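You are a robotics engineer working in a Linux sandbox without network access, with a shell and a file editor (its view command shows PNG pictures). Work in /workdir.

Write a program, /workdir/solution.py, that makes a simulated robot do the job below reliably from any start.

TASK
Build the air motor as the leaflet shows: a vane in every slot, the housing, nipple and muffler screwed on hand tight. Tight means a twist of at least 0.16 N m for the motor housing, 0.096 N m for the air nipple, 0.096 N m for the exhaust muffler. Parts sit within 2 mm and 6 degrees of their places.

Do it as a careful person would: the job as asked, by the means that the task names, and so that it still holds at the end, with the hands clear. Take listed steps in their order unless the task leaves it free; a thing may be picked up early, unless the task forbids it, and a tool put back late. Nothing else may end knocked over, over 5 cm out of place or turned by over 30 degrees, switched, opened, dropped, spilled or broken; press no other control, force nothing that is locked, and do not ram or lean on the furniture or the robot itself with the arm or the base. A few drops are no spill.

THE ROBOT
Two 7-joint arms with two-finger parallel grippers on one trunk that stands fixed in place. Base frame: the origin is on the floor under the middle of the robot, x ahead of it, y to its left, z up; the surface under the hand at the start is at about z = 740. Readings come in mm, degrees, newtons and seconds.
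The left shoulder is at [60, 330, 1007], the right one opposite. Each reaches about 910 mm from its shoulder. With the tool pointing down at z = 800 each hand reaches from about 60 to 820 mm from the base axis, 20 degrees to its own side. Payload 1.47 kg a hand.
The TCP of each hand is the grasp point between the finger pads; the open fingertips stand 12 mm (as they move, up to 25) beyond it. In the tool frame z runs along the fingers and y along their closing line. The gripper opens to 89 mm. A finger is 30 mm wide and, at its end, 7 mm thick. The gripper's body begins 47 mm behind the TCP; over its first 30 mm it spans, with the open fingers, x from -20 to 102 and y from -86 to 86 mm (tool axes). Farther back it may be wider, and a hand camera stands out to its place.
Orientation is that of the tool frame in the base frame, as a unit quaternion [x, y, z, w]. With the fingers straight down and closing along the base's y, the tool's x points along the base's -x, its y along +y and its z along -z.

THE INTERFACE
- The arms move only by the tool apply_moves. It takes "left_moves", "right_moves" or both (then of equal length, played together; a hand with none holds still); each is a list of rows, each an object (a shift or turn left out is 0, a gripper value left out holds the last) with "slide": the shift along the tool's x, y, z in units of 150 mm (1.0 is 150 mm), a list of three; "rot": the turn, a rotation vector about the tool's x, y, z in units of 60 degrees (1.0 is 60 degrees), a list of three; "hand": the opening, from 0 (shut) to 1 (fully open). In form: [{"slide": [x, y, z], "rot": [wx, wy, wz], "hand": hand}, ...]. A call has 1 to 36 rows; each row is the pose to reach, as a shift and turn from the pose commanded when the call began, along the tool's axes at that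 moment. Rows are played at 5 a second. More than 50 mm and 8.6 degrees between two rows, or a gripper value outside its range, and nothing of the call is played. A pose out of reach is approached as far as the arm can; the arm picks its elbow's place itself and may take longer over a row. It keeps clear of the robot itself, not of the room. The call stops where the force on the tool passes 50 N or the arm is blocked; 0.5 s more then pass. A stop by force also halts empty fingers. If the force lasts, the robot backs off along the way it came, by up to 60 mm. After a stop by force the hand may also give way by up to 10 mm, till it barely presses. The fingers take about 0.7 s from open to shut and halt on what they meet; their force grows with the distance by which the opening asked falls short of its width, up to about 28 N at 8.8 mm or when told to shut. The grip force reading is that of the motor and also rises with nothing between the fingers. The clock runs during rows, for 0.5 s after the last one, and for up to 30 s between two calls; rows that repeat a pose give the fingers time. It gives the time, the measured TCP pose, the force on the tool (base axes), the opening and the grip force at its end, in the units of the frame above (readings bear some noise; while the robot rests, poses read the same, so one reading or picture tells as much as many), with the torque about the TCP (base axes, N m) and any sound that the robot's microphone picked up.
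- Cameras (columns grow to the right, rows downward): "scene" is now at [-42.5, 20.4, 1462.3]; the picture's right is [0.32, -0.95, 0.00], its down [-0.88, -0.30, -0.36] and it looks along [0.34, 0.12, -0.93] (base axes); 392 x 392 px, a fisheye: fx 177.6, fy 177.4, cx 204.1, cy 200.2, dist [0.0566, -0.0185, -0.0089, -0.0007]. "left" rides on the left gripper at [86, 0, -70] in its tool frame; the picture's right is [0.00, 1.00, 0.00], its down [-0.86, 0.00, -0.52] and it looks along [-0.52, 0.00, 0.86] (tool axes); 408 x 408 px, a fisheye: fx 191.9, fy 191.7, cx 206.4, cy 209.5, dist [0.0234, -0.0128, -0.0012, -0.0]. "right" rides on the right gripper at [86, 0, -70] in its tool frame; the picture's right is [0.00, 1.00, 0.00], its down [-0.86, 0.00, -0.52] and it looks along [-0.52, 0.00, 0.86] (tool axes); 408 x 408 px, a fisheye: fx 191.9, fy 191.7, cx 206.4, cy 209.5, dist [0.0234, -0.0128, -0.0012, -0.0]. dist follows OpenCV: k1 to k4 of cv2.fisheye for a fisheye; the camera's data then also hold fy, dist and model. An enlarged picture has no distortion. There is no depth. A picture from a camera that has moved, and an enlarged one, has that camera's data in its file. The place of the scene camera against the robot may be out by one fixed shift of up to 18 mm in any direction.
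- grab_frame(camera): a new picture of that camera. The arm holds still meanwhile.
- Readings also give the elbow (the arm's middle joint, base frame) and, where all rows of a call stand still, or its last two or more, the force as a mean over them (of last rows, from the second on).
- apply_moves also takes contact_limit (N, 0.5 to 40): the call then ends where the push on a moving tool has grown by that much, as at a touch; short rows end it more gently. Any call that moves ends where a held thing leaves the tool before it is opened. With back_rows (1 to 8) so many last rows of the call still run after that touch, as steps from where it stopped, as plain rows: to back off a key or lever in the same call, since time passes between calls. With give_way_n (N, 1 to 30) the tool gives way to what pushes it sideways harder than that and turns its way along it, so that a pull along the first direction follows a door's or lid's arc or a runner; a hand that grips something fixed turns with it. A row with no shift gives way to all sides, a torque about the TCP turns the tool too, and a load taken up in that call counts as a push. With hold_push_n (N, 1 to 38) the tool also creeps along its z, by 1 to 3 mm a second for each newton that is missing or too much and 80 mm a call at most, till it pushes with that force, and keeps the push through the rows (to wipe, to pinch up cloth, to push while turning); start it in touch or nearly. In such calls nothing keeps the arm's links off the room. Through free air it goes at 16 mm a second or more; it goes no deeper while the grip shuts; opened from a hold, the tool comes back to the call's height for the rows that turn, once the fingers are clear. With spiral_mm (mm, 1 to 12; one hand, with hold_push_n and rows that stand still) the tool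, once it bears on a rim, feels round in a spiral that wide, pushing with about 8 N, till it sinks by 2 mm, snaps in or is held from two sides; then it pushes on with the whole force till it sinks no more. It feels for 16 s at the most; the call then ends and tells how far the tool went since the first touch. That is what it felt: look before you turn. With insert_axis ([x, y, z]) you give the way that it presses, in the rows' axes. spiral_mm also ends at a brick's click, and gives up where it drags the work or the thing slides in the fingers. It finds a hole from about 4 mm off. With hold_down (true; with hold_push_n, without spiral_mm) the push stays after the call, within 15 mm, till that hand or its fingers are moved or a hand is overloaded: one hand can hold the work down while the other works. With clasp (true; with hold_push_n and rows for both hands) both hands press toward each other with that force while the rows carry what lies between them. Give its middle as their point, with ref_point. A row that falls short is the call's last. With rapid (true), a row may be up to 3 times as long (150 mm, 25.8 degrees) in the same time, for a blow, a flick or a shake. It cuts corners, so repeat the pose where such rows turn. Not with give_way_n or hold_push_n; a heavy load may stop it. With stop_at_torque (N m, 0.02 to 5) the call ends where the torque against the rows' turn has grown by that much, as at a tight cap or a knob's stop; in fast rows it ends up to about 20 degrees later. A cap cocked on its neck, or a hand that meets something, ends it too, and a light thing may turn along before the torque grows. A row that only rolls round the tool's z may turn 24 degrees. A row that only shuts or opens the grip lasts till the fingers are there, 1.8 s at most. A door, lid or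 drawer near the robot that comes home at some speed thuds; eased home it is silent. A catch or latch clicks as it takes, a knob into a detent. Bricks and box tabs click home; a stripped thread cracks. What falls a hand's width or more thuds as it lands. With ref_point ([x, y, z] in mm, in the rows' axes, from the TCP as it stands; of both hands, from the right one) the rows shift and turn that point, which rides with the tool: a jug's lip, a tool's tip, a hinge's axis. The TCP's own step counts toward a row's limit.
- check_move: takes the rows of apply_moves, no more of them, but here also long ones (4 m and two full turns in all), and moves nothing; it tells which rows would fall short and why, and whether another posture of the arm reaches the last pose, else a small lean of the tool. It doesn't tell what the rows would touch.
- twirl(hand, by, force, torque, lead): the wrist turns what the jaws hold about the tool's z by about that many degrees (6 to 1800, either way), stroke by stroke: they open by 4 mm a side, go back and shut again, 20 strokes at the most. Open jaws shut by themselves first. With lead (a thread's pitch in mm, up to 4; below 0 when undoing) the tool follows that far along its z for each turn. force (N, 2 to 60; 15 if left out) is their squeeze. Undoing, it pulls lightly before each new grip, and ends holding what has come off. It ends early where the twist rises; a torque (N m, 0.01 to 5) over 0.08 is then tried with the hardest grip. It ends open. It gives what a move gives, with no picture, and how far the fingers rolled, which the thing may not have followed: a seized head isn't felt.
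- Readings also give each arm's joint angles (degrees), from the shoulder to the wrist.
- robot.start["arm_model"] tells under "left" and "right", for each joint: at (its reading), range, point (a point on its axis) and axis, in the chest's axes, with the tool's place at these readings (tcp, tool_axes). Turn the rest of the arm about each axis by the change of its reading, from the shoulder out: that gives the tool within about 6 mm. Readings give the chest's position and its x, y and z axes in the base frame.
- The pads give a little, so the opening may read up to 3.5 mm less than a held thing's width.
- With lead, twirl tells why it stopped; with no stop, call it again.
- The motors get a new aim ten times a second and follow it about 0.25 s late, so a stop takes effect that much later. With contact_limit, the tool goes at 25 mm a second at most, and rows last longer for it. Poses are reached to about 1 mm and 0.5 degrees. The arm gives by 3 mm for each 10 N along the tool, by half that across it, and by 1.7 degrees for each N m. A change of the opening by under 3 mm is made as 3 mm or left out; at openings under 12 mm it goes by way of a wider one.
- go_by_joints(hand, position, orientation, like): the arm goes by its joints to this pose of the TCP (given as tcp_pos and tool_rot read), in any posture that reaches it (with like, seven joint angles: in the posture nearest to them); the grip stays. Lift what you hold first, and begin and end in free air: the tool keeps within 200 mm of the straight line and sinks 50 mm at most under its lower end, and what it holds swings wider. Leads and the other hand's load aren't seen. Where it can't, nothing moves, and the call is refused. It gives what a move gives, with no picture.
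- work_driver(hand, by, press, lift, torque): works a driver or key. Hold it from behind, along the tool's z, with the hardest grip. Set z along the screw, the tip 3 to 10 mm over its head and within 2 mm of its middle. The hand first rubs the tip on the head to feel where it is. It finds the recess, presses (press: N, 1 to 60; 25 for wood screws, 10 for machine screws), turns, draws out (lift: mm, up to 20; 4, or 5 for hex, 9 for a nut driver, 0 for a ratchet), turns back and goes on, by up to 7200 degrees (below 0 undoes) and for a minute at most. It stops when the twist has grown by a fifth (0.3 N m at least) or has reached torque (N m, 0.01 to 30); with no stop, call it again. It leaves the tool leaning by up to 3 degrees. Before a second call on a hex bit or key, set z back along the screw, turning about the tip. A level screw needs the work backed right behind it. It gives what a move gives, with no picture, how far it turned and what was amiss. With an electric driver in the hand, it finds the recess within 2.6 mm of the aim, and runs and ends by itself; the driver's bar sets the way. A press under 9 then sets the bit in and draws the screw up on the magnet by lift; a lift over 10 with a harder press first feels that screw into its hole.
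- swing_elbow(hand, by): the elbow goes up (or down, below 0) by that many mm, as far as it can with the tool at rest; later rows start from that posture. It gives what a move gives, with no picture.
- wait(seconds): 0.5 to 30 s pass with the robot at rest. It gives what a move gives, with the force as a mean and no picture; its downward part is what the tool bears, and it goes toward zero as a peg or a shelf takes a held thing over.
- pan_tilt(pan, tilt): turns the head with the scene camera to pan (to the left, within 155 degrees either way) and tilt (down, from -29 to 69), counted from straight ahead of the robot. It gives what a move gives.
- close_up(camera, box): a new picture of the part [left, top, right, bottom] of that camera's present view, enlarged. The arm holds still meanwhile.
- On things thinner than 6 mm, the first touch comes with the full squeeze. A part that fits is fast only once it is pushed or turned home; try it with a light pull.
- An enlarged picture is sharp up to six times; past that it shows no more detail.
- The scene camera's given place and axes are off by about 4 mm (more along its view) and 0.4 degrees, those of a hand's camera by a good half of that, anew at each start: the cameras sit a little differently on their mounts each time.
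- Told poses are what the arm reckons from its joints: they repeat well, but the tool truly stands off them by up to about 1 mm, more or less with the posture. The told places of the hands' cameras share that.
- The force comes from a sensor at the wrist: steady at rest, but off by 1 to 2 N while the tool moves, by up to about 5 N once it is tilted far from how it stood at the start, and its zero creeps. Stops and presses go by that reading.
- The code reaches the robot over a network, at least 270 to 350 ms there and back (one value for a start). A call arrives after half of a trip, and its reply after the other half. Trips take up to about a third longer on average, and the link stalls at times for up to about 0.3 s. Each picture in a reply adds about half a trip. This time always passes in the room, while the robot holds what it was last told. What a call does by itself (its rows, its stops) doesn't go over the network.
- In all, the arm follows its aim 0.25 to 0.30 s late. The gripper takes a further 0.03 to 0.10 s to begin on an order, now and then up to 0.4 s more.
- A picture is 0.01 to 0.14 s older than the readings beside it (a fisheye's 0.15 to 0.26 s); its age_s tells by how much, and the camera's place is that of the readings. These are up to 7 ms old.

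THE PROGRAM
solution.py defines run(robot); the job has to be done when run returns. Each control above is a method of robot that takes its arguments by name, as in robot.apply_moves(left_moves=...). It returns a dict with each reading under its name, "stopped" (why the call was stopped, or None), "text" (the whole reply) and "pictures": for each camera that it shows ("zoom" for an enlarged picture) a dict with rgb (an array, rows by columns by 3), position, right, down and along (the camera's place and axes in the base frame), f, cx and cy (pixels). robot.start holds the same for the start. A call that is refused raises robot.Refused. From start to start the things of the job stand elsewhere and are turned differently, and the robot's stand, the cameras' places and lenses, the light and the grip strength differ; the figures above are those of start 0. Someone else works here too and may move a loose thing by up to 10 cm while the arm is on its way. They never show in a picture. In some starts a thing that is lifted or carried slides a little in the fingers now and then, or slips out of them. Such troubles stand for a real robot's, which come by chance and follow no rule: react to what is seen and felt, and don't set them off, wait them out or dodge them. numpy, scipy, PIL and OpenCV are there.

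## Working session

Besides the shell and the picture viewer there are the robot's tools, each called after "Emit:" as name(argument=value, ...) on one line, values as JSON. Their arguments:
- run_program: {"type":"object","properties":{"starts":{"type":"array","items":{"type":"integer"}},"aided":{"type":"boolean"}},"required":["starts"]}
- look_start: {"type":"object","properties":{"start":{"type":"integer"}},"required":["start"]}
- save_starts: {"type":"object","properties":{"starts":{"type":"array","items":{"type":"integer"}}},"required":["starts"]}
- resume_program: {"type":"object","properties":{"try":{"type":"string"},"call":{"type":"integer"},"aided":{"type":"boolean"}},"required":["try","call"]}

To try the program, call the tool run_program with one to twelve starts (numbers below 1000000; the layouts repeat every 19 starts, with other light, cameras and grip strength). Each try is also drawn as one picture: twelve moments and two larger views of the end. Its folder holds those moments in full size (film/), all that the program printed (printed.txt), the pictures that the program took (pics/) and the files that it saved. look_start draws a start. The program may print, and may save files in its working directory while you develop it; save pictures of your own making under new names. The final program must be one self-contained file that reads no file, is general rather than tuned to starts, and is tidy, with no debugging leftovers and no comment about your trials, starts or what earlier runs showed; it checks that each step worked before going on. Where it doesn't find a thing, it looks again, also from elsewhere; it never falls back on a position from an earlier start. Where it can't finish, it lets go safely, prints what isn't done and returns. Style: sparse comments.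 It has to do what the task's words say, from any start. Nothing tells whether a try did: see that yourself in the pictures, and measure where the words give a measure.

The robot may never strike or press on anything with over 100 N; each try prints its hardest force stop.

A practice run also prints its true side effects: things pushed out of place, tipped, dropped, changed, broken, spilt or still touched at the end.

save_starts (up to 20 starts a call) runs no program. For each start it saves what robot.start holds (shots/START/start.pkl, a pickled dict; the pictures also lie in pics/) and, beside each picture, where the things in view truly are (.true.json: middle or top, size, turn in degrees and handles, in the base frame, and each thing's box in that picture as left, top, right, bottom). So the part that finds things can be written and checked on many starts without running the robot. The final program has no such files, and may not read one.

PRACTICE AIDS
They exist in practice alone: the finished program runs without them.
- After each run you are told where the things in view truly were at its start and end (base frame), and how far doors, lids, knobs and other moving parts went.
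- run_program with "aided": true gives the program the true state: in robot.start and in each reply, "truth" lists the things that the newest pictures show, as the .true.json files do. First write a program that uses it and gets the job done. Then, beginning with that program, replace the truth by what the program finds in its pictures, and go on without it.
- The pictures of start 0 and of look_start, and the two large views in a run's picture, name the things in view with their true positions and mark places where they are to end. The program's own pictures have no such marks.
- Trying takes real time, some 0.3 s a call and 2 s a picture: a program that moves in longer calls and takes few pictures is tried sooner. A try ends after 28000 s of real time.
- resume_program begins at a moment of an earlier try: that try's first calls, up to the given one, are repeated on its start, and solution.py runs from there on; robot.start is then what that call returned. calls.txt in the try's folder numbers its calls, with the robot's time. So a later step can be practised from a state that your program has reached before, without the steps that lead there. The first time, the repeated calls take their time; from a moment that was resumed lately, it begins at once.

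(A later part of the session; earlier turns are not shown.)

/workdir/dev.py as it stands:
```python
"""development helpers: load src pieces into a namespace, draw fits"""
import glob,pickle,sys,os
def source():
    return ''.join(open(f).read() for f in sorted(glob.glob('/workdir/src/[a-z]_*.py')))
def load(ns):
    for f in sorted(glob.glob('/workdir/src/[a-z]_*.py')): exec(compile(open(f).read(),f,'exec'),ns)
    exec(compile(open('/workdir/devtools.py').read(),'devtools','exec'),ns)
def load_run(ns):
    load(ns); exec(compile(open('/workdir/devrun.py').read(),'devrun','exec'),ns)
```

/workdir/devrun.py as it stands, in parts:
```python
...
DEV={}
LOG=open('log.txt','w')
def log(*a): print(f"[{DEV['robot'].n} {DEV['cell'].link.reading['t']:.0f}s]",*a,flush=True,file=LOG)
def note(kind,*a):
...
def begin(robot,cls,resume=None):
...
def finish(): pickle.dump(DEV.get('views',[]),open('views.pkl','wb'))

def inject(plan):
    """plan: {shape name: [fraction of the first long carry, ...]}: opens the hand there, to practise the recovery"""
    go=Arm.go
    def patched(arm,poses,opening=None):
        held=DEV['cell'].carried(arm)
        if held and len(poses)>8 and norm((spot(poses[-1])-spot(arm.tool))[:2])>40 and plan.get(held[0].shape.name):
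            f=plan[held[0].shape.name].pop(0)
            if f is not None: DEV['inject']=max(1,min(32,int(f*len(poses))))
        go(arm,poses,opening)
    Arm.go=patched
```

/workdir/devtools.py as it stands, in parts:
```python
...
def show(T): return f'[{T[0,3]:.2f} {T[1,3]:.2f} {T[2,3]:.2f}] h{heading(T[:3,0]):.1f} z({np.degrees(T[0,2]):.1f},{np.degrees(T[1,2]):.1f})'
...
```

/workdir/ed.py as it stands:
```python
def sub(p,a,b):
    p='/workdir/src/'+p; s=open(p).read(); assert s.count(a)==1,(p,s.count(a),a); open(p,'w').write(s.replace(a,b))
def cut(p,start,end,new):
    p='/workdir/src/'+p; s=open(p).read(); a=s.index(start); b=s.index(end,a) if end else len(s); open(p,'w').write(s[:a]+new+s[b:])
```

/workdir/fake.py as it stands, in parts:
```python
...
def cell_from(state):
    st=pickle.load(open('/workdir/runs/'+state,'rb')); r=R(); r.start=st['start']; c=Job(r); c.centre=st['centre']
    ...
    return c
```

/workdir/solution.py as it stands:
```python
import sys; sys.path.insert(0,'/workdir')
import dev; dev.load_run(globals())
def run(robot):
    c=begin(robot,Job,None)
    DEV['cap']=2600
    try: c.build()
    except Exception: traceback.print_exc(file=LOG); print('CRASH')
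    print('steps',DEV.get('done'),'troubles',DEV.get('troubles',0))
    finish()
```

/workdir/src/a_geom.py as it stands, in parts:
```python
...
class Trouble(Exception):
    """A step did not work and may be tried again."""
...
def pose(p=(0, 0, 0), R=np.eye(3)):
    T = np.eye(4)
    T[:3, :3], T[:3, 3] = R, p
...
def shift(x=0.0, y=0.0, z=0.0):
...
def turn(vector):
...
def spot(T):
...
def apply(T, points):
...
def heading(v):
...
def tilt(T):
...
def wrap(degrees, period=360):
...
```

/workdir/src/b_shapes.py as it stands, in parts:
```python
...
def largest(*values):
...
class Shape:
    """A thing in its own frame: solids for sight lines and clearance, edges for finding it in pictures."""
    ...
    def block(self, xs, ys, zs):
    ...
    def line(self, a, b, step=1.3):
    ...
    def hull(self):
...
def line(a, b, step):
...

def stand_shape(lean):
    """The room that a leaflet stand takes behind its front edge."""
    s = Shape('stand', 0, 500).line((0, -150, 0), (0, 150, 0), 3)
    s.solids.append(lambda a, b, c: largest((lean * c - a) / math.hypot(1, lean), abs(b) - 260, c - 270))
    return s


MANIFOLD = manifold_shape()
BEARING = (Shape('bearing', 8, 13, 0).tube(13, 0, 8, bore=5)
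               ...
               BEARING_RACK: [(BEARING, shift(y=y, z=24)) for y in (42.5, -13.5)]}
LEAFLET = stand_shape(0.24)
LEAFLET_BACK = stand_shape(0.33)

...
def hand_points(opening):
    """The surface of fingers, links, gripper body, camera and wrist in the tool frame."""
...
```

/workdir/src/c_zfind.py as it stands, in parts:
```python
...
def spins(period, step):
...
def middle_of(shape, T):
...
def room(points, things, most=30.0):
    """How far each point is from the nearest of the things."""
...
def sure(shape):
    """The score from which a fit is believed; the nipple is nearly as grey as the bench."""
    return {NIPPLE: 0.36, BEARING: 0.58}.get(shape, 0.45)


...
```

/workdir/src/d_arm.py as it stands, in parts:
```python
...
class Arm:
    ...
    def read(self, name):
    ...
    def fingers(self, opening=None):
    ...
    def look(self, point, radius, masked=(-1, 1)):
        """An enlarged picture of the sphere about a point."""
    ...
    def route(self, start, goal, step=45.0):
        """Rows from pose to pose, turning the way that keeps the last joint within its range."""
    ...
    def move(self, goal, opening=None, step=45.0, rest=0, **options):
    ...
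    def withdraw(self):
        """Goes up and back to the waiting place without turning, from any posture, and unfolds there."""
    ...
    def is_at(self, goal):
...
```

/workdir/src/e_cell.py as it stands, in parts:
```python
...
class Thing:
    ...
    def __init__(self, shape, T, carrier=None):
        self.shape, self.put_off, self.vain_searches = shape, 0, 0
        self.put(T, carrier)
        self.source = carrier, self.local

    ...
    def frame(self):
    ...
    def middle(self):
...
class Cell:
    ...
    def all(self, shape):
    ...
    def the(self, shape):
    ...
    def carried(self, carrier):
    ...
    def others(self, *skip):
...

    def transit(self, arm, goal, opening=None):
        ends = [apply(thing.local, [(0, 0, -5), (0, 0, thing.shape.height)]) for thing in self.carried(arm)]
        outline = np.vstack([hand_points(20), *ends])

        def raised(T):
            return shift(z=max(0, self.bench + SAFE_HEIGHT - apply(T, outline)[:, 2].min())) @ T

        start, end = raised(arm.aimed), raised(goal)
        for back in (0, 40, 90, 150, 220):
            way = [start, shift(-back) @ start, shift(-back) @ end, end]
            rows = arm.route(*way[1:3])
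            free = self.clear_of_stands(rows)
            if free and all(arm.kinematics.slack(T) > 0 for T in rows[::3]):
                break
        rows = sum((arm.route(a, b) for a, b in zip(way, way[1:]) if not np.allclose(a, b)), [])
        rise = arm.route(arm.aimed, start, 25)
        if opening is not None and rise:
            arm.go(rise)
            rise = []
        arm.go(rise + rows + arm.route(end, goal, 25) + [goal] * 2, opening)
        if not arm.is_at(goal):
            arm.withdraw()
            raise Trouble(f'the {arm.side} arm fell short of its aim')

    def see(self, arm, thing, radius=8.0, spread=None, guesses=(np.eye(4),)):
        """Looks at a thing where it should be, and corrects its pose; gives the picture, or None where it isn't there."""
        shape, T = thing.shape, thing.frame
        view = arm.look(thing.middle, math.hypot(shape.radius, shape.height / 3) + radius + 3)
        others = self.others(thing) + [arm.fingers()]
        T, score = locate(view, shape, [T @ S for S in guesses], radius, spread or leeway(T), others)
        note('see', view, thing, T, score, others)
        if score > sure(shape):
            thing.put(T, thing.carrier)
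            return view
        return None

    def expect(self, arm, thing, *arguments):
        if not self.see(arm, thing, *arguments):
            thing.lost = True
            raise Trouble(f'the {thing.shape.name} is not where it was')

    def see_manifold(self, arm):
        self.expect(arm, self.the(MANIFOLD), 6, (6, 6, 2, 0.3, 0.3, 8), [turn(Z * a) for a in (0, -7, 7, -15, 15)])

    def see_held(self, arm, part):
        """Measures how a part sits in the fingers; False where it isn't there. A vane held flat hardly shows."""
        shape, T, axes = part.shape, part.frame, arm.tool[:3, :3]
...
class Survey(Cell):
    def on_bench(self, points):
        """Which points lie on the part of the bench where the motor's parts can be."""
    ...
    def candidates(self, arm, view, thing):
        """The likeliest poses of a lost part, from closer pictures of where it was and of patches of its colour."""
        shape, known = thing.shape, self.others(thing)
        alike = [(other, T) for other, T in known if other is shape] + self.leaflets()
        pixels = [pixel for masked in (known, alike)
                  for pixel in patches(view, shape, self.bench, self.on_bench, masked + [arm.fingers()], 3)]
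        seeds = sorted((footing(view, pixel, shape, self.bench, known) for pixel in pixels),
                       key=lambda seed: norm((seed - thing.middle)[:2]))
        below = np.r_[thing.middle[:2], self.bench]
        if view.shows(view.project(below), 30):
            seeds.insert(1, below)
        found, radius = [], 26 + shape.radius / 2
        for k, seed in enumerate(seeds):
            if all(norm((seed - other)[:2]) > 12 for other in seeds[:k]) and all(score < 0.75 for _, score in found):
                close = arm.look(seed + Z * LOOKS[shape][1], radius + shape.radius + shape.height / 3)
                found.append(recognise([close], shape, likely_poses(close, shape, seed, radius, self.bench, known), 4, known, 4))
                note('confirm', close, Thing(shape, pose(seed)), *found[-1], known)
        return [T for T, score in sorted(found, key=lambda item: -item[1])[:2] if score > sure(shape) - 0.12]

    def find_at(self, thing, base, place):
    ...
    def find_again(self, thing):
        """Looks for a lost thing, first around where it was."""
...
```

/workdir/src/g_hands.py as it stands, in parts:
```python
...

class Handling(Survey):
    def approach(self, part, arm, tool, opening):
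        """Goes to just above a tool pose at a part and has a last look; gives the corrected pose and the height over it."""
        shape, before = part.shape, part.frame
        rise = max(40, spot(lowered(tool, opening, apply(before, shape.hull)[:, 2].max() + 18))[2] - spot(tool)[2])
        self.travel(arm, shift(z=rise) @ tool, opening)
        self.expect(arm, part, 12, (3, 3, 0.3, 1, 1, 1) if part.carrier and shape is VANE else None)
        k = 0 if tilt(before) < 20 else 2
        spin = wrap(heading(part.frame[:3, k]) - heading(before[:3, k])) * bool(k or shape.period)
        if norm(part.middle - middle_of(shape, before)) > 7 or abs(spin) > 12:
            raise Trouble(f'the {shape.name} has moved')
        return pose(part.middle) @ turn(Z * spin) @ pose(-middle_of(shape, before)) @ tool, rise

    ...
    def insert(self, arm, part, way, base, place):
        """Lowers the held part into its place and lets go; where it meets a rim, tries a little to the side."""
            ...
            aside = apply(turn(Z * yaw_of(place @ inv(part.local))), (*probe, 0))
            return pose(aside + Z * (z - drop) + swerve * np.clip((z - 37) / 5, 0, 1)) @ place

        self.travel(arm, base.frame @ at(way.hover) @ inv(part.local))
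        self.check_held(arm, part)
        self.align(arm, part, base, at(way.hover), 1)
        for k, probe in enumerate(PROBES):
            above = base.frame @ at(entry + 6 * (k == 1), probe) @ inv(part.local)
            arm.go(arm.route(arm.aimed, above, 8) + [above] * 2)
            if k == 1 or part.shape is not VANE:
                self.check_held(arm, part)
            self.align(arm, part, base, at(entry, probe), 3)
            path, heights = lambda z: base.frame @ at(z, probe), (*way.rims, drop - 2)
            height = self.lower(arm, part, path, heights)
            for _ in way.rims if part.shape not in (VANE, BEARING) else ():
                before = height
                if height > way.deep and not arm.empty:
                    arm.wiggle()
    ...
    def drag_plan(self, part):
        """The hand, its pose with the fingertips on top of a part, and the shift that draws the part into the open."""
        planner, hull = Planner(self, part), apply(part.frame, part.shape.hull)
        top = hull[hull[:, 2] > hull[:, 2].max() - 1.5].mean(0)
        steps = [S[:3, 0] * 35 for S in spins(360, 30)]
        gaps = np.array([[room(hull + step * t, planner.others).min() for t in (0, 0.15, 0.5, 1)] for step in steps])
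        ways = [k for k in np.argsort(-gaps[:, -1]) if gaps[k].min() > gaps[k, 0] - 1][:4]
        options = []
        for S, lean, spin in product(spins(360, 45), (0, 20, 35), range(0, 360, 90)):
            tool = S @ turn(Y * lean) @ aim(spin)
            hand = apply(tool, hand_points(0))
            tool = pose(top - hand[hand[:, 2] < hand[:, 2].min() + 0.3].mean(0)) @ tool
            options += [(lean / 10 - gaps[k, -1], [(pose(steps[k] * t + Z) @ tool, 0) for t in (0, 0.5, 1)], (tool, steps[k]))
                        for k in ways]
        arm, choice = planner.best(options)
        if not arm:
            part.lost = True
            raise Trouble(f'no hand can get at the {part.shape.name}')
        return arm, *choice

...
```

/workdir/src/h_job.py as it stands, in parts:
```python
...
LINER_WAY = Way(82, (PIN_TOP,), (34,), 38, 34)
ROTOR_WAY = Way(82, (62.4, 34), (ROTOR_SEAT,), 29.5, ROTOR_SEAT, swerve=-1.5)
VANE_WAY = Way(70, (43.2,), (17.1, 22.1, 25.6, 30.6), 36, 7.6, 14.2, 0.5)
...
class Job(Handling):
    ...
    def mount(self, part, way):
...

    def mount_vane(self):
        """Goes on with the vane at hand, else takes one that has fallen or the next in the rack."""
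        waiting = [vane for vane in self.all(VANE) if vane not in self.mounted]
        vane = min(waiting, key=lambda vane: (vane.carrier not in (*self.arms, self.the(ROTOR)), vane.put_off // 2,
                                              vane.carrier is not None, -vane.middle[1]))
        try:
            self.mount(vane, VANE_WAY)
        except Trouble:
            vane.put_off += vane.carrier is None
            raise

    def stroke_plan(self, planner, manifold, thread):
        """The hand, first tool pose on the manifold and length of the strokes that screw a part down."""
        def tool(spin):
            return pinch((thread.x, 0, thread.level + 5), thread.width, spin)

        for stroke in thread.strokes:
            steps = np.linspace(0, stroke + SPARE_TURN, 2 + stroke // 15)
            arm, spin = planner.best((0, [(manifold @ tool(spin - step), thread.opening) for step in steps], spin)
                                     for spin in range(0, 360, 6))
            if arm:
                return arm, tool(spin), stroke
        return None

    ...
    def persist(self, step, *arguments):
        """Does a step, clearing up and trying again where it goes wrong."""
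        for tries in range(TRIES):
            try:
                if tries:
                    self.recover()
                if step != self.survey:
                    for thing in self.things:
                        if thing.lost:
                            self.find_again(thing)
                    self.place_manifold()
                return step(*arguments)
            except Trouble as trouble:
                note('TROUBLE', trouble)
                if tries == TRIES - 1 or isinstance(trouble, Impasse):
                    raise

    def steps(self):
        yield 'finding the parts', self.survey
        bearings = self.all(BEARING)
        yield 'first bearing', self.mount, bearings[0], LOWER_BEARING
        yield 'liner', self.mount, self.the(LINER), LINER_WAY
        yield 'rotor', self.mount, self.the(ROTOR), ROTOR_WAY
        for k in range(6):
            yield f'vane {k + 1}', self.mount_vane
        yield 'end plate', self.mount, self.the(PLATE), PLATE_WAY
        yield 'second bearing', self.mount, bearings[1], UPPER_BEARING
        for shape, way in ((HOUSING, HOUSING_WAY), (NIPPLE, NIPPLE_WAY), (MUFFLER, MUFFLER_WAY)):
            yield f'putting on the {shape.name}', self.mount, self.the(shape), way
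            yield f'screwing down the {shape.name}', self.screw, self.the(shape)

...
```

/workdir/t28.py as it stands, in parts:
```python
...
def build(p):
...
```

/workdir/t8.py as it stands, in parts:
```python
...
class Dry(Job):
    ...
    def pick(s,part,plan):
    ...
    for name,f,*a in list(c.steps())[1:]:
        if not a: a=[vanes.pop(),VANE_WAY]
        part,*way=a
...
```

```bash
cd /workdir && python3 - <<'E'
from ed import *
sub('c_zfind.py','NIPPLE: 0.36','NIPPLE: 0.4')
cut('e_cell.py','''    def transit(self''','''        ends = [apply(''','''    def transit(self, arm, goal, opening=None):
        for _ in range(2):
            self.cross(arm, goal, opening)
            if arm.is_at(goal):
                return
            note('SHORT', arm.side, show(goal), show(arm.tool), arm.read('joint angles'), self.link.reading['text'][:300])
            arm.withdraw()
        raise Trouble(f'the {arm.side} arm fell short of its aim')

    def cross(self, arm, goal, opening):
''')
cut('e_cell.py','''        if not arm.is_at(goal):
            arm.withdraw()''','''
    def see(self''','')
sub('e_cell.py','''            thing.lost = True
            raise Trouble(f'the {thing.shape.name} is not where it was')
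''','''            thing.lost = True
            raise Trouble(f'the {thing.shape.name} is not where it was')

    def in_sight(self, arm, thing):
        """Whether most of a thing should show in an arm's camera."""
        lines = np.linspace(apply(thing.frame, thing.shape.hull[::7]), spot(arm.tool @ arm.mount), 60)[1:]
        return (room(lines, self.others(thing) + [arm.fingers()]).min(0) > 0).mean() > 0.5
''')
sub('e_cell.py','''        return [T for T, score in sorted(found, key=lambda item: -item[1])[:2] if score > sure(shape) - 0.12]
''','''        found = [(T, score) for T, score in found if score > sure(shape) - 0.08 and self.on_bench(middle_of(shape, T))]
        return [T for T, _ in sorted(found, key=lambda item: -item[1])[:2]]
''')
cut('g_hands.py','''        self.expect(arm, part, 12''','''        if norm(part.middle''','''        look = self.expect if self.in_sight(arm, part) else self.see
        look(arm, part, 12, (3, 3, 0.3, 1, 1, 1) if part.carrier and shape is VANE else None)
        k = 2 if 20 < tilt(before) < 160 else 0
        spin = wrap(heading(part.frame[:3, k]) - heading(before[:3, k])) * bool(k or shape.period)
''')
cut('g_hands.py','''        for S, lean, spin in product(spins(360, 45), (0''','''            options += [''','''        for S, (lean, along), spin in product(spins(360, 30), DRAGGING, range(0, 360, 90)):
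            tool = S @ turn(Y * lean) @ aim(spin)
            hand = apply(tool, hand_points(0))
            tool = pose(top - hand[hand[:, 2] < hand[:, 2].min() + 0.3].mean(0)) @ tool @ shift(along)
''')
sub('g_hands.py','''[(lean / 10 - gaps[k, -1], [(pose(steps[k] * t + Z) @ tool, 0) for t in (0, 0.5, 1)], (tool, steps[k]))
                        for k in ways]''','''[(lean / 10 + along / 3 - gaps[k, -1], [(pose(steps[k] * t + Z) @ tool, 0) for t in (0, 0.5, 1)],
                         (tool, steps[k])) for k in ways]''')
sub('g_hands.py','''

class Handling''','''
# How the shut fingers are set on a part to drag it: their lean, and how far off its middle.
DRAGGING = ((0, 0), (0, 11), (0, 14), (20, 0), (35, 0))


class Handling''')
sub('g_hands.py','''            arm.go(arm.route(arm.aimed, above, 8) + [above] * 2)
''','''            if not arm.move(above, step=5, rest=2, contact_limit=8) and not k:
                raise Trouble(f'something is in the way of the {part.shape.name}')
''')
sub('h_job.py','''    def mount_vane(self):''','''    def mount_rotor(self):
        """The liner is free to swing about its pin till the rotor is in, so it is checked again after a mishap."""
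        liner, rotor = self.the(LINER), self.the(ROTOR)
        if rotor.mishaps and rotor.carrier is None:
            self.mount(liner, LINER_WAY)
        self.mount(rotor, ROTOR_WAY)

    def mount_vane(self):''')
sub('h_job.py',"yield 'rotor', self.mount, self.the(ROTOR), ROTOR_WAY","yield 'rotor', self.mount_rotor")
sub('h_job.py','''                        if thing.lost:
                            self.find_again(thing)''','''                        if thing.lost:
                            thing.mishaps += 1
                            self.find_again(thing)''')
sub('h_job.py','vane.put_off // 2,','vane.mishaps // 3,')
cut('h_job.py','''        try:
            self.mount(vane, VANE_WAY)''','''
    def stroke_plan''','''        self.mount(vane, VANE_WAY)
''')
sub('e_cell.py','self.shape, self.put_off, self.vain','self.shape, self.mishaps, self.vain')
E
sed -i 's/if not a: a=\[vanes.pop(),VANE_WAY\]/if not a: a=[c.the(ROTOR),ROTOR_WAY] if name=="rotor" else [vanes.pop(),VANE_WAY]/' t8.py
cat > t24.py <<'E'
from fake import *
import time
c=cell_from('032_start52/state407.pkl')
part=[t for t in c.all(VANE) if t.carrier is None][0]; t=time.time()
arm,tool,step=c.drag_plan(part); print(arm.side,show(tool),step,time.time()-t)
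E
python3 t24.py; ./par.sh t8.py
```

```text
left [465.27 154.69 766.71] h180.0 z(0.0,0.0) [-35.   0.   0.] 0.5810642242431641
0:  bea r90>90/0 lin l-179>-105/0 rot r-123>-120/0 van l-180>-45/0 van l-180>-105/0 van l-180>15/0 van r0>75/15 van r-180>-165/0 van r-180>-225/0 end l-20>-195/0 bea r-255>-255/0 hou r78>75/0 [r92] nip r47>-15/45 [l54] muf r-151>30/37 [r54] 13s
1:  bea r90>90/0 lin r-46>75/0 rot r-142>-135/0 van l-180>-135/0 van l0>-15/0 van l0>45/0 van l-180>-255/0 van l0>-75/0 van l0>-15/0* end l-33>-255/0 bea r15>15/0 hou r-78>-75/0 [r92] nip r-33>60/0 => nip l60>-30/37 [r54] muf r-127>-120/6 => muf r60>30/37 [r54] 15s
2:  bea r90>90/0 lin l33>-120/0 rot l-0>-0/0 van l-180>-240/0 van l-180>60/0 van l0>-0/0 van l0>-60/0 van l-180>-120/0 van l0>-0/0* end l-146>90/0 bea r45>45/0 hou r73>75/0 [r92] nip r-125>-30/37 [l54] muf r-102>30/37 [r54] 12s
3:  SLIDE r[-28  -7   0] bea r90>90/0 lin r-176>-90/0 rot r-239>-240/0 van l-180>-0/15 van l0>-60/15 van r0>60/15 van r0>-240/15 van r0>-180/0 van r-180>-120/0 end l-119>-255/-15 bea r45>45/0 hou r-106>-105/0 [r92] DRAG r [761.49 -182.51 785.29] h30.0 z(28.5,16.4) [17.5  30.31  0.  ] DRAG r [777.67 -152.96 781.86] h-60.0 z(17.0,9.8) [ 0. 35.  0.] DRAG r [777.67 -117.96 781.86] h-60.0 z(17.0,9.8) [ -0. -35.   0.] DRAG r [777.67 -152.96 781.86] h-60.0 z(17.0,9.8) [ 0. 35.  0.] DRAG r [777.67 -117.96 781.86] h-60.0 z(17.0,9.8) [ -0. -35.   0.] DRAG r [777.67 -152.96 781.86] h-60.0 z(17.0,9.8) [ 0. 35.  0.] nip NONE(no hand can bring the nipple to its place) [r54] muf r-109>0/-15* => muf r-270>30/45 [r54] 28s
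4:  SLIDE l[-14   0   0] bea l90>90/0 lin l-17>-45/0 rot l-1>-0/0 van l0>30/0 van l0>-90/0 van l-180>90/0 van l-180>-30/15 van l-180>30/0* van l-180>-180/-15 => van r0>-30/0* end l-116>-105/0 bea r0>-0/0 hou r-19>-15/0 [r92] nip r-62>-30/37 [l54] muf r-186>45/37 [l54] 14s
5:  bea l-90>-90/0 lin l-36>-240/0 rot l-196>-195/0 van l0>45/0 van l-180>-135/0 van l-180>-255/0 van l-180>-75/0 van l-180>-195/0* van l-180>-180/-0 => van r0>-15/0* end l-152>-90/0 bea r60>60/0 hou l-262>-255/0 [l92] nip l87>-30/37 [l54] muf r-89>30/37 [l54] 13s
6:  bea r90>90/0 lin l-142>-240/0 rot r18>15/0 van l-180>-135/0 van l-180>-255/0 van l-180>45/0 van l-180>-15/0 van l0>-75/0 van l0>-15/0* end l-35>75/0 bea r60>60/0 hou l-14>-15/0 [l92] nip l-182>-30/37 [l54] muf r-255>45/37 [r54] 13s
7:  bea l90>90/0 lin l-128>-240/0 rot l37>30/0 van l0>30/0 van l-180>-150/0 van l-180>-210/0 van l-180>-90/0 van l-180>90/0 van l-180>-30/15 end l-33>90/0 bea r0>0/0 => bea l0>-0/0 hou l-101>-105/0 [l92] nip l-151>-30/37 [l54] muf l-238>30/37 [l54] 12s
8:  bea r90>90/0 lin l-169>-60/0 rot r-143>-150/0 van l-180>-150/0 van l-180>-210/0 van l-180>-90/0 van l0>30/0 van l0>90/0 van r0>-30/0 end l79>90/0 bea r60>60/0 hou r68>75/0 [l92] nip l-142>-45/37 [l54] muf l-145>15/37 [r54] 11s
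9:  bea r90>90/0 lin r-156>90/0 rot r-159>-165/0 van l-180>-150/0 van l0>30/0 van l0>-90/0 van l0>90/0 van r0>-30/0 van r-180>-210/0 end l-184>90/0 bea r60>60/0 hou r74>75/0 [r92] nip r-254>-30/37 [r54] muf r-35>-120/6 => muf r60>30/45 [r54] 14s
10:  bea r90>90/0 => bea l90>90/0 lin l31>-105/0 rot r-261>60/15 van l0>45/0 van l-180>-195/0 van l-180>-135/0 van l-180>-255/0 van l-180>-75/0 van l-180>-195/0* end l10>90/0 bea r0>0/0 => bea l0>-0/0 hou l-110>-105/0 [l92] nip l-153>-30/37 [l54] muf r-141>45/37 [l54] 14s
11:  bea r90>90/0 lin l-127>-75/0 rot r-111>-105/0 van l0>15/0 van l-180>-165/0 van l-180>-225/0 van l-180>75/0 van l-180>-45/0 van l-180>-105/0 end l-84>90/0 bea r0>-0/0 hou l-98>-105/0 [l92] nip l-185>-30/37 [l54] muf r-58>30/37 [l54] 12s
12:  bea r90>90/0 lin l-74>-255/0 rot r-90>-90/0 van l-180>-150/0 van l-180>-210/0 van l0>30/0 van l0>-90/0 van l0>90/0 van r0>-30/0 end l-64>75/0 bea r-255>-255/0 hou r-77>-75/0 [r92] nip r-157>-30/37 [l54] muf r-181>-120/6 => muf r60>45/37 [r54] 14s
13:  bea r-255>-255/0 lin l-46>-45/0 rot r-118>-120/0 van l-180>-240/0 van l-180>60/0 van l-180>-120/0 van l-180>-0/0 van l0>-60/0 van l0>-0/0* end l89>-75/0 bea r-255>-255/0 hou l-245>-240/0 [r70] nip l-252>-30/37 [l54] muf r53>60/-6 => muf l60>30/37 [r54] 13s
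14:  bea r90>90/0 lin l-201>90/0 rot l73>75/0 van l0>15/0 van l-180>-165/0 van l-180>-225/0 van l-180>-45/0 van l-180>75/0 van l-180>-105/0 end l-89>90/0 bea r0>-0/0 hou l80>75/0 [l92] nip r-84>-30/37 [l54] muf l32>30/45 [l54] 13s
15:  bea r90>90/0 lin l-182>90/0 rot l-116>-120/0 van l-180>-165/0 van l-180>-225/0 van l-180>75/0 van l-180>-45/0 van l-180>15/0 van l-180>-105/0 end l-140>-90/0 bea r0>-0/0 hou r-104>-105/0 [l92] nip r-86>-30/37 [l54] muf r-183>-30/-30* => muf l60>30/37 [l54] 14s
16:  bea r60>-270/0 lin l-111>90/0 rot r-214>-210/0 van l0>30/0 van l-180>-150/0 van l-180>-210/0 van l-180>-90/0 van l-180>90/0 van r0>-30/0 end l-135>90/0 bea r0>-0/0 hou r79>75/0 [l92] nip r-213>-30/-30* => nip l60>-30/37 [l54] muf r-187>-120/6 => muf l60>30/37 [l54] 15s
17:  bea r90>90/0 lin l-62>-105/0 rot r59>60/0 van l-180>-135/0 van l-180>-255/0 van l0>-15/0 van l0>45/0 van l0>-75/0 van l0>-15/0* end l25>-90/0 bea r60>60/0 hou r82>75/0 [r92] nip l-259>-30/37 [l54] muf r-38>30/37 [r54] 11s
18:  bea r90>90/0 => bea l-90>-90/0 lin l-183>90/0 rot r45>45/15 van l-180>-180/0 van l-180>-240/0 van l-180>60/0 van l-180>-120/0 van l-180>0/0 van l-180>-60/0 end l-48>-90/0 bea r0>0/0 => bea l0>-0/0 hou l-111>-105/0 [l92] nip r-160>-120/0 => nip l60>-30/37 [l54] muf r-117>-120/6 => muf l60>30/37 [l54] 15s
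```

```bash
cd /workdir && python3 - <<'E'
from ed import *
cut('b_shapes.py','def stand_shape','MANIFOLD = ','''def stand_shape(setback, lean):
    """The room that a leaflet stand takes behind the front edge of its foot."""
    s = Shape('stand', 0, 500).line((0, -150, 0), (0, 150, 0), 3).block((0, 200), (-260, 260), (0, 4))
    s.solids.append(lambda a, b, c: largest((setback + lean * c - a) / math.hypot(1, lean), abs(b) - 260, c - 270))
    return s


''')
sub('b_shapes.py','stand_shape(0.24)','stand_shape(0, 0.24)')
sub('b_shapes.py','stand_shape(0.33)','stand_shape(16, 0.3)')
E
python3 t8.py 3 & python3 t8.py 18; wait; grep -E "nip|drag|TROUBLE" runs/032_start60/log.txt | cut -c1-150 | sed -n 3,40p
```

```text
18:  bea r90>90/0 => bea l-90>-90/0 lin l-183>90/0 rot r45>45/15 van l-180>-180/0 van l-180>-240/0 van l-180>60/0 van l-180>-120/0 van l-180>0/0 van l-180>-60/0 end l-48>-90/0 bea r0>0/0 => bea l0>-0/0 hou l-111>-105/0 [l92] nip r-160>-120/0 => nip l60>-30/37 [l54] muf r-117>-120/6 => muf l60>30/37 [l54] 16s
3:  SLIDE r[-28  -7   0] bea r90>90/0 lin r-176>-90/0 rot r-239>-240/0 van l-180>-0/15 van l0>-60/15 van r0>60/15 van r0>-240/15 van r0>-180/0 van r-180>-120/0 end l-119>-255/-15 bea r45>45/0 hou r-106>-105/0 [r92] DRAG r [760.17 -183.27 781.86] h-60.0 z(17.0,9.8) [17.5  30.31  0.  ] nip r83>0/15* => nip l-270>-45/37 [r54] muf r-109>0/-15* => muf r-270>30/45 [r54] 18s
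[51 87s] inspect nipple 0.51 [776.37 -183.73 749.54] h-97.3 z(-56.8,7.3) seed [ 754.46 -159.65  748.5 ]
[401 770s] ===== 14 putting on the nipple
[404 781s] see nipple 0.42 [776.29 -183.40 749.31] h-97.0 z(-56.8,7.2) d [-0.08  0.34 -0.23] r [0.1 0.5 0.2]
[409 792s] drag [17.5  30.31  0.  ] [ 0.5  0.3 -0.2]
[414 801s] confirm nipple 0.32 [747.75 -171.55 732.58] h30.8 z(-2.1,0.8) d [-11.53   2.25  -7.42] r [-1.4 -1.8 30.8]
[415 801s] confirm nipple 0.38 [754.80 -171.93 736.95] h-62.9 z(-12.6,1.7) d [-17.11 -21.6   -3.05] r [  5.4 -12.3 -61.9]
[416 801s] confirm nipple 0.53 [691.11 -149.96 757.66] h-147.8 z(-4.3,9.0) d [ 0.6  -2.06  5.66] r [   2.2  -13.3 -147.2]
[417 801s] confirm nipple 0.25 [654.41 -153.24 773.95] h104.2 z(53.5,13.3) d [  3.14 -23.44  33.95] r [52.4 65.7 88.3]
[418 801s] confirm nipple 0.34 [649.42 -31.53 738.18] h15.3 z(0.1,-36.4) d [-5.86 -5.72 -1.82] r [39.1 -6.5 18.7]
[419 801s] confirm nipple 0.28 [431.82 -180.43 739.85] h110.6 z(37.3,-1.7) d [-31.45 -10.63  -0.15] r [ 42.2  23.4 111.2]
[428 882s] inspect nipple 0.22 [695.97 -148.59 744.94] h-152.8 z(-7.6,5.9) seed [ 691.11 -149.96  757.66]
[437 911s] inspect nipple 0.47 [775.63 -176.77 750.72] h-96.3 z(-56.7,6.3) seed [ 754.8  -171.93  736.95]
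[440 939s] see nipple 0.43 [775.65 -176.35 750.36] h-98.1 z(-56.5,8.1) d [ 0.02  0.41 -0.36] r [ 0.1  0.7 -1.8]
[445 950s] drag [17.5  30.31  0.  ] [ 0.7  0.4 -0.1]
[450 959s] confirm nipple 0.34 [755.89 -152.26 735.66] h-93.7 z(-11.4,0.3) d [-3.22  3.88 -4.34] r [  9.1  -9.  -93.4]
[451 959s] confirm nipple 0.32 [747.32 -150.33 736.93] h-157.2 z(-1.3,-2.0) d [-24.09  -7.41  -3.07] r [   2.3    2.3 -157.2]
[452 959s] confirm nipple 0.52 [696.19 -149.69 772.11] h-132.4 z(-12.7,10.9) d [ 5.85 -3.7  20.11] r [   9.3  -19.3 -131.3]
[453 959s] confirm nipple 0.27 [673.58 -107.10 815.38] h-58.3 z(-9.3,-5.4) d [16.47 -0.95 75.38] r [  9.7  -5.8 -58.1]
[454 959s] confirm nipple 0.29 [665.86 -147.32 770.68] h171.7 z(1.3,4.7) d [ 14.75 -25.17  30.68] r [  1.4   7.2 171.6]
[455 959s] confirm nipple 0.25 [459.55 -176.83 752.79] h-79.8 z(-43.9,7.9) d [ -3.56 -14.68  12.79] r [ 22.5 -49.2 -64.7]
[464 1009s] inspect nipple 0.26 [693.94 -135.53 759.27] h-62.0 z(-29.8,-14.0) seed [ 696.19 -149.69  772.11]
[473 1030s] inspect nipple 0.47 [776.03 -162.49 751.10] h-108.3 z(-53.6,17.7) seed [ 755.89 -152.26  735.66]
[473 1030s] plan nipple right [751.25 -154.30 768.54] h-18.3 z(9.3,-3.1) [588.41 -66.69 769.51] h-60.0 z(4.9,-8.4)
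[476 1048s] see nipple 0.59 [775.84 -162.13 751.25] h-108.5 z(-53.5,17.9) d [-0.19  0.36  0.15] r [ 0.1 -0.2 -0.2]
[482 1060s] held nipple 0.67 [601.45 -89.19 786.12] h-150.1 z(-28.1,48.9) d [ 0.22 -0.02 -0.01] r [-0.1  0.   0.1]
[486 1069s] plan nipple left [580.29 -52.63 767.57] h-60.0 z(25.5,-44.1) [670.49 -5.66 796.60] h165.0 z(33.3,-8.9)
[490 1082s] see nipple 0.54 [602.46 -89.21 751.66] h-150.2 z(-28.1,49.1) d [ 1.01  0.08 -0.41] r [ 0.7  0.3 -0.2]
[497 1101s] held nipple 0.50 [692.77 -11.84 789.70] h44.8 z(0.5,-0.1) d [-0.46 -0.04  0.13] r [ 0.1  0.1 -0.3]
[500 1104s] held nipple 0.52 [692.41 -12.12 766.84] h44.8 z(0.3,-0.4) d [-0.11  0.01  0.14] r [-0.   0.3 -0. ]
[506 1112s] see nipple 0.72 [692.28 -11.90 758.08] h104.3 z(-0.6,0.6) d [66.38  0.22 17.91] r [-0.8 -0.3 59.4]
[506 1112s] SEAT nipple 17.91 17.7
[506 1112s] ===== 15 screwing down the nipple
[601 1280s] see nipple 0.80 [691.62 -11.36 753.75] h109.7 z(0.0,0.2) d [65.99 -0.08 13.48] r [-0.1 -0.1  5.4]
[601 1280s] SEAT nipple 13.48 13.8
```

```bash
cd /workdir && python3 - <<'E'
s=open('devrun.py').read()
s=s[:s.index('def inject(plan):')]+'''def inject(seed,odds):
    """practice only: opens the hand at a random point of a part's first carry, with the given odds by part name"""
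    rng=np.random.default_rng(seed); go=Arm.go; pick=Handling.pick; todo={}
    def picked(cell,part,plan):
        if id(part) not in todo: todo[id(part)]=rng.uniform(-0.25,1) if rng.random()<odds.get(part.shape.name,0) else None
        pick(cell,part,plan)
    def patched(arm,poses,opening=None):
        held=DEV['cell'].carried(arm); f=todo.get(id(held[0])) if held else None
        if f is not None and (f<0 or len(poses)>8):
            DEV['inject']=3 if f<0 else max(1,min(33,int(f*len(poses)))); todo[id(held[0])]=None; log('DROP',held[0].shape.name,f'{f:.2f}')
        go(arm,poses,opening)
    Arm.go=patched; Handling.pick=picked
'''
open('devrun.py','w').write(s)
E
cat > drops.py <<'E'
import sys,os; sys.path.insert(0,'/workdir')
import dev; dev.load_run(globals())
def run(robot):
    c=begin(robot,Job,None)
    DEV['cap']=5000
    inject(int(os.getcwd().split('start')[-1]),{'bearing':.4,'liner':.5,'rotor':.5,'vane':.3,'end plate':.6,'housing':.7,'nipple':.8,'muffler':.8})
    try: c.build()
    except Exception: traceback.print_exc(file=LOG); print('CRASH')
    print('steps',DEV.get('done'),'troubles',DEV.get('troubles',0))
    finish()
E
cp drops.py solution.py; python3 lint.py; cat > tr.sh <<'E'
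#!/bin/bash
# tr.sh run: the troubles of a run in short
for f in runs/$1*/log.txt; do echo "## $(dirname $f|cut -c6-)"; grep -E "=====|DROP|TROUBLE|SHORT|Error|drag|STOP" $f | grep -v INJECTED | sed -E 's/===== [0-9]+ /==/; s/TROUBLE //; s/^\[([0-9]+) [0-9]+s\] /\1 /; s/putting on the //; s/the //g' | cut -c1-${2:-48} | awk '/==/{p=$0;next}{if(p)printf "\n%s: ",p;p="";printf "%s; ",$0}END{print "\nlast " p}'; done
E
chmod +x tr.sh
```

```text
undefined note in transit
undefined show in transit
undefined note in see
undefined note in see_held
undefined note in inspect
undefined note in pick_out
undefined note in candidates
undefined note in find_again
undefined note in seize
undefined note in feel_top
undefined note in descend
undefined note in pick
undefined show in pick
undefined note in lower
undefined note in align
undefined note in drag
undefined note in height_of
undefined note in press
undefined note in screw
undefined note in tighten
undefined note in persist
undefined DEV in build
undefined note in build
unused globals ['Job']
unused methods ['build']
unknown attrs []
long lines [] lines 1861
```

Emit:
run_program(starts=[0,1,2,5,6,7])

```text
start 0: the program ran to its end; ended at 1162 s after 610 calls; force stops 0; side effects: none; picture: runs/033_start0/film.png
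truly, at the start (base frame, mm): motor bearing middle [680.0, -233.0, 768.0], turned -90.0 degrees; motor bearing middle [680.0, -289.0, 768.0], turned -90.0 degrees; cylinder liner middle [516.0, 429.0, 758.0], turned -164.0 degrees; slotted rotor middle [559.0, -49.0, 780.0], turned -48.0 degrees; rotor vane middle [560.0, 315.0, 762.0], turned 0.0 degrees; rotor vane middle [560.0, 279.0, 762.0], turned 0.0 degrees; rotor vane middle [560.0, 243.0, 762.0], turned 0.0 degrees; rotor vane middle [560.0, 207.0, 762.0], turned 0.0 degrees; rotor vane middle [560.0, 171.0, 762.0], turned 0.0 degrees; rotor vane middle [560.0, 135.0, 762.0], turned 0.0 degrees; end plate middle [765.0, 365.0, 747.0], turned 85.0 degrees; motor housing middle [468.0, -106.0, 774.0], turned 153.0 degrees; air nipple middle [545.0, -195.0, 748.0], turned 137.0 degrees; exhaust muffler middle [571.0, -130.0, 748.0], turned -61.0 degrees; motor manifold middle [670.0, -20.0, 777.0], turned -90.0 degrees
truly, at the end (base frame, mm): motor bearing middle [670.0, -20.0, 770.0], turned 118.0 degrees; motor bearing middle [672.0, -108.0, 753.0], turned 180.0 degrees; cylinder liner middle [671.0, -21.0, 792.0], turned -87.0 degrees; slotted rotor middle [670.0, -21.0, 806.0], turned 166.0 degrees; end plate middle [670.0, -21.0, 817.0], turned -91.0 degrees; motor housing middle [468.0, -106.0, 774.0], turned 153.0 degrees; air nipple middle [545.0, -195.0, 748.0], turned 137.0 degrees; exhaust muffler middle [571.0, -130.0, 748.0], turned -61.0 degrees; filter lid middle [545.0, 650.0, 754.0], turned -90.0 degrees; filter element middle [545.0, 730.0, 751.0], turned -90.0 degrees
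Not done: second bearing and all after it (the bearing is not to be seen).
steps 11 troubles 12

start 1: the program ran to its end; ended at 2311 s after 1013 calls; force stops 0; side effects: none; picture: runs/033_start1/film.png
truly, at the start (base frame, mm): motor bearing middle [530.0, -283.0, 768.0], turned -90.0 degrees; motor bearing middle [530.0, -339.0, 768.0], turned -90.0 degrees; cylinder liner middle [427.0, -8.0, 758.0], turned 149.0 degrees; slotted rotor middle [333.0, -131.0, 780.0], turned 38.0 degrees; rotor vane middle [410.0, 265.0, 762.0], turned 0.0 degrees; rotor vane middle [410.0, 229.0, 762.0], turned 0.0 degrees; rotor vane middle [410.0, 193.0, 762.0], turned 0.0 degrees; rotor vane middle [410.0, 157.0, 762.0], turned 0.0 degrees; rotor vane middle [410.0, 121.0, 762.0], turned 0.0 degrees; rotor vane middle [410.0, 85.0, 762.0], turned 0.0 degrees; end plate middle [531.0, 238.0, 747.0], turned 132.0 degrees; motor housing middle [389.0, -261.0, 774.0], turned -3.0 degrees; air nipple middle [436.0, -85.0, 748.0], turned 57.0 degrees; exhaust muffler middle [484.0, -347.0, 748.0], turned 143.0 degrees; motor leaflet middle [699.0, 182.0, 873.0], turned -87.0 degrees; motor manifold middle [520.0, -70.0, 777.0], turned -90.0 degrees
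truly, at the end (base frame, mm): motor bearing middle [520.0, -70.0, 770.0], turned 89.0 degrees; motor bearing middle [520.0, -70.0, 820.0], turned -29.0 degrees; cylinder liner middle [521.0, -70.0, 792.0], turned -88.0 degrees; slotted rotor middle [520.0, -70.0, 806.0], turned -164.0 degrees; rotor vane middle [506.0, -67.0, 792.0], turned 166.0 degrees; rotor vane middle [510.0, -80.0, 792.0], turned 46.0 degrees; end plate middle [520.0, -70.0, 817.0], turned -89.0 degrees; motor housing middle [520.0, -70.0, 797.0], turned -143.0 degrees; air nipple middle [520.0, -4.0, 775.0], turned 0.0 degrees; exhaust muffler middle [521.0, -136.0, 774.0], turned -179.0 degrees; filter lid middle [395.0, 600.0, 754.0], turned -90.0 degrees; oil dipstick middle [535.0, 582.0, 785.0], turned -90.0 degrees; filter element middle [395.0, 680.0, 751.0], turned -90.0 degrees; acorn nut middle [465.0, 635.0, 750.0], turned -90.0 degrees; acorn nut middle [465.0, 685.0, 750.0], turned -90.0 degrees; stud washer middle [535.0, 685.0, 760.0], turned -90.0 degrees
The air motor is built.
steps 17 troubles 12

start 2: the program ran to its end; ended at 2755 s after 1085 calls; force stops 0; side effects: none; picture: runs/033_start2/film.png
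truly, at the start (base frame, mm): motor bearing middle [630.0, -233.0, 768.0], turned -90.0 degrees; motor bearing middle [630.0, -289.0, 768.0], turned -90.0 degrees; cylinder liner middle [431.0, 308.0, 758.0], turned 63.0 degrees; slotted rotor middle [442.0, 25.0, 780.0], turned 180.0 degrees; rotor vane middle [510.0, 315.0, 762.0], turned 0.0 degrees; rotor vane middle [510.0, 279.0, 762.0], turned 0.0 degrees; rotor vane middle [510.0, 243.0, 762.0], turned 0.0 degrees; rotor vane middle [510.0, 207.0, 762.0], turned 0.0 degrees; rotor vane middle [510.0, 171.0, 762.0], turned 0.0 degrees; rotor vane middle [510.0, 135.0, 762.0], turned 0.0 degrees; end plate middle [619.0, 297.0, 747.0], turned 34.0 degrees; motor housing middle [473.0, -138.0, 774.0], turned 133.0 degrees; air nipple middle [582.0, -253.0, 748.0], turned -35.0 degrees; exhaust muffler middle [486.0, -225.0, 748.0], turned -12.0 degrees; motor manifold middle [620.0, -20.0, 777.0], turned -90.0 degrees
truly, at the end (base frame, mm): motor bearing middle [620.0, -20.0, 770.0], turned -114.0 degrees; motor bearing middle [630.0, -289.0, 768.0], turned -90.0 degrees; cylinder liner middle [620.0, -21.0, 792.0], turned -91.0 degrees; slotted rotor middle [620.0, -20.0, 806.0], turned -106.0 degrees; end plate middle [619.0, 297.0, 747.0], turned 34.0 degrees; motor housing middle [473.0, -138.0, 774.0], turned 133.0 degrees; air nipple middle [582.0, -253.0, 748.0], turned -35.0 degrees; exhaust muffler middle [486.0, -225.0, 748.0], turned -12.0 degrees; filter lid middle [495.0, 650.0, 754.0], turned -90.0 degrees; filter element middle [495.0, 730.0, 751.0], turned -90.0 degrees; oil dipstick middle [635.0, 632.0, 785.0], turned -90.0 degrees; acorn nut middle [565.0, 685.0, 750.0], turned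 -90.0 degrees
Not done: vane 6 and all after it (the vane is not to be seen).
steps 9 troubles 31

start 5: the program ran to its end; ended at 1455 s after 770 calls; force stops 0; side effects: none; picture: runs/033_start5/film.png
truly, at the start (base frame, mm): motor bearing middle [580.0, -83.0, 768.0], turned -90.0 degrees; motor bearing middle [580.0, -139.0, 768.0], turned -90.0 degrees; cylinder liner middle [575.0, 322.0, 758.0], turned 114.0 degrees; slotted rotor middle [456.0, 78.0, 780.0], turned -16.0 degrees; rotor vane middle [460.0, 465.0, 762.0], turned 0.0 degrees; rotor vane middle [460.0, 429.0, 762.0], turned 0.0 degrees; rotor vane middle [460.0, 393.0, 762.0], turned 0.0 degrees; rotor vane middle [460.0, 357.0, 762.0], turned 0.0 degrees; rotor vane middle [460.0, 321.0, 762.0], turned 0.0 degrees; rotor vane middle [460.0, 285.0, 762.0], turned 0.0 degrees; end plate middle [461.0, 195.0, 747.0], turned -152.0 degrees; motor housing middle [424.0, -8.0, 774.0], turned -172.0 degrees; air nipple middle [410.0, -141.0, 748.0], turned 177.0 degrees; exhaust muffler middle [488.0, -83.0, 748.0], turned 1.0 degrees; motor manifold middle [570.0, 130.0, 777.0], turned -90.0 degrees; fuse leaflet middle [776.0, -90.0, 873.0], turned 90.0 degrees
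truly, at the end (base frame, mm): motor bearing middle [570.0, 130.0, 770.0], turned 90.0 degrees; motor bearing middle [570.0, 130.0, 820.0], turned 75.0 degrees; cylinder liner middle [570.0, 130.0, 792.0], turned -90.0 degrees; slotted rotor middle [570.0, 130.0, 806.0], turned 30.0 degrees; end plate middle [570.0, 130.0, 817.0], turned -89.0 degrees; motor housing middle [570.0, 130.0, 797.0], turned -172.0 degrees; air nipple middle [570.0, 196.0, 775.0], turned 60.0 degrees; exhaust muffler middle [571.0, 64.0, 774.0], turned 127.0 degrees; filter lid middle [445.0, 800.0, 754.0], turned -90.0 degrees
The air motor is built.
steps 17 troubles 13

start 6: the program ran to its end; ended at 906 s after 467 calls; force stops 0; side effects: none; picture: runs/033_start6/film.png
truly, at the start (base frame, mm): motor bearing middle [580.0, -183.0, 768.0], turned -90.0 degrees; motor bearing middle [580.0, -239.0, 768.0], turned -90.0 degrees; cylinder liner middle [376.0, 255.0, 758.0], turned 8.0 degrees; slotted rotor middle [493.0, -354.0, 780.0], turned 168.0 degrees; rotor vane middle [460.0, 365.0, 762.0], turned 0.0 degrees; rotor vane middle [460.0, 329.0, 762.0], turned 0.0 degrees; rotor vane middle [460.0, 293.0, 762.0], turned 0.0 degrees; rotor vane middle [460.0, 257.0, 762.0], turned 0.0 degrees; rotor vane middle [460.0, 221.0, 762.0], turned 0.0 degrees; rotor vane middle [460.0, 185.0, 762.0], turned 0.0 degrees; end plate middle [608.0, 179.0, 747.0], turned 160.0 degrees; motor housing middle [443.0, 43.0, 774.0], turned 91.0 degrees; air nipple middle [485.0, -38.0, 748.0], turned -92.0 degrees; exhaust muffler middle [490.0, -262.0, 748.0], turned -165.0 degrees; motor manifold middle [570.0, 30.0, 777.0], turned -90.0 degrees; motor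 leaflet middle [815.0, 274.0, 873.0], turned -106.0 degrees
truly, at the end (base frame, mm): motor bearing middle [550.0, 30.0, 770.0], turned 90.0 degrees; motor bearing middle [580.0, -239.0, 768.0], turned -90.0 degrees; cylinder liner middle [550.0, 31.0, 792.0], turned -91.0 degrees; slotted rotor middle [550.0, 30.0, 806.0], turned -165.0 degrees; rotor vane middle [536.0, 34.0, 792.0], turned 165.0 degrees; rotor vane middle [540.0, 20.0, 792.0], turned -135.0 degrees; rotor vane middle [381.0, -29.0, 758.0], turned 21.0 degrees; end plate middle [608.0, 179.0, 747.0], turned 160.0 degrees; motor housing middle [443.0, 43.0, 774.0], turned 91.0 degrees; air nipple middle [483.0, -38.0, 748.0], turned -91.0 degrees; exhaust muffler middle [490.0, -262.0, 748.0], turned -165.0 degrees; filter lid middle [445.0, 700.0, 754.0], turned -90.0 degrees; oil dipstick middle [585.0, 682.0, 785.0], turned -90.0 degrees; acorn nut middle [515.0, 735.0, 750.0], turned -90.0 degrees; filter element middle [445.0, 780.0, 751.0], turned -90.0 degrees
Not done: vane 4 and all after it (the robot refused: it found no way there; nothing moved).
steps 7 troubles 18

start 7: the program ran to its end; ended at 926 s after 451 calls; force stops 0; side effects: motor vane3 is still touched; picture: runs/033_start7/film.png
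truly, at the start (base frame, mm): motor bearing middle [630.0, -83.0, 768.0], turned -90.0 degrees; motor bearing middle [630.0, -139.0, 768.0], turned -90.0 degrees; cylinder liner middle [484.0, 209.0, 758.0], turned 22.0 degrees; slotted rotor middle [520.0, -127.0, 780.0], turned -143.0 degrees; rotor vane middle [510.0, 465.0, 762.0], turned 0.0 degrees; rotor vane middle [510.0, 429.0, 762.0], turned 0.0 degrees; rotor vane middle [510.0, 393.0, 762.0], turned 0.0 degrees; rotor vane middle [510.0, 357.0, 762.0], turned 0.0 degrees; rotor vane middle [510.0, 321.0, 762.0], turned 0.0 degrees; rotor vane middle [510.0, 285.0, 762.0], turned 0.0 degrees; end plate middle [608.0, 387.0, 747.0], turned 147.0 degrees; motor housing middle [520.0, -19.0, 774.0], turned -11.0 degrees; air nipple middle [520.0, 54.0, 748.0], turned -61.0 degrees; exhaust muffler middle [424.0, 110.0, 748.0], turned -148.0 degrees; motor manifold middle [620.0, 130.0, 777.0], turned -90.0 degrees; motor leaflet middle [860.0, 348.0, 873.0], turned -92.0 degrees
truly, at the end (base frame, mm): motor bearing middle [620.0, 130.0, 770.0], turned 90.0 degrees; motor bearing middle [630.0, -139.0, 768.0], turned -90.0 degrees; cylinder liner middle [620.0, 129.0, 792.0], turned -91.0 degrees; slotted rotor middle [621.0, 130.0, 806.0], turned -60.0 degrees; rotor vane middle [304.0, 443.0, 975.0], turned -58.0 degrees; end plate middle [608.0, 387.0, 747.0], turned 147.0 degrees; motor housing middle [520.0, -19.0, 774.0], turned -11.0 degrees; air nipple middle [520.0, 54.0, 748.0], turned -61.0 degrees; exhaust muffler middle [424.0, 110.0, 748.0], turned -148.0 degrees
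Not done: vane 3 and all after it (the robot refused: it found no way there; nothing moved).
steps 6 troubles 13
```

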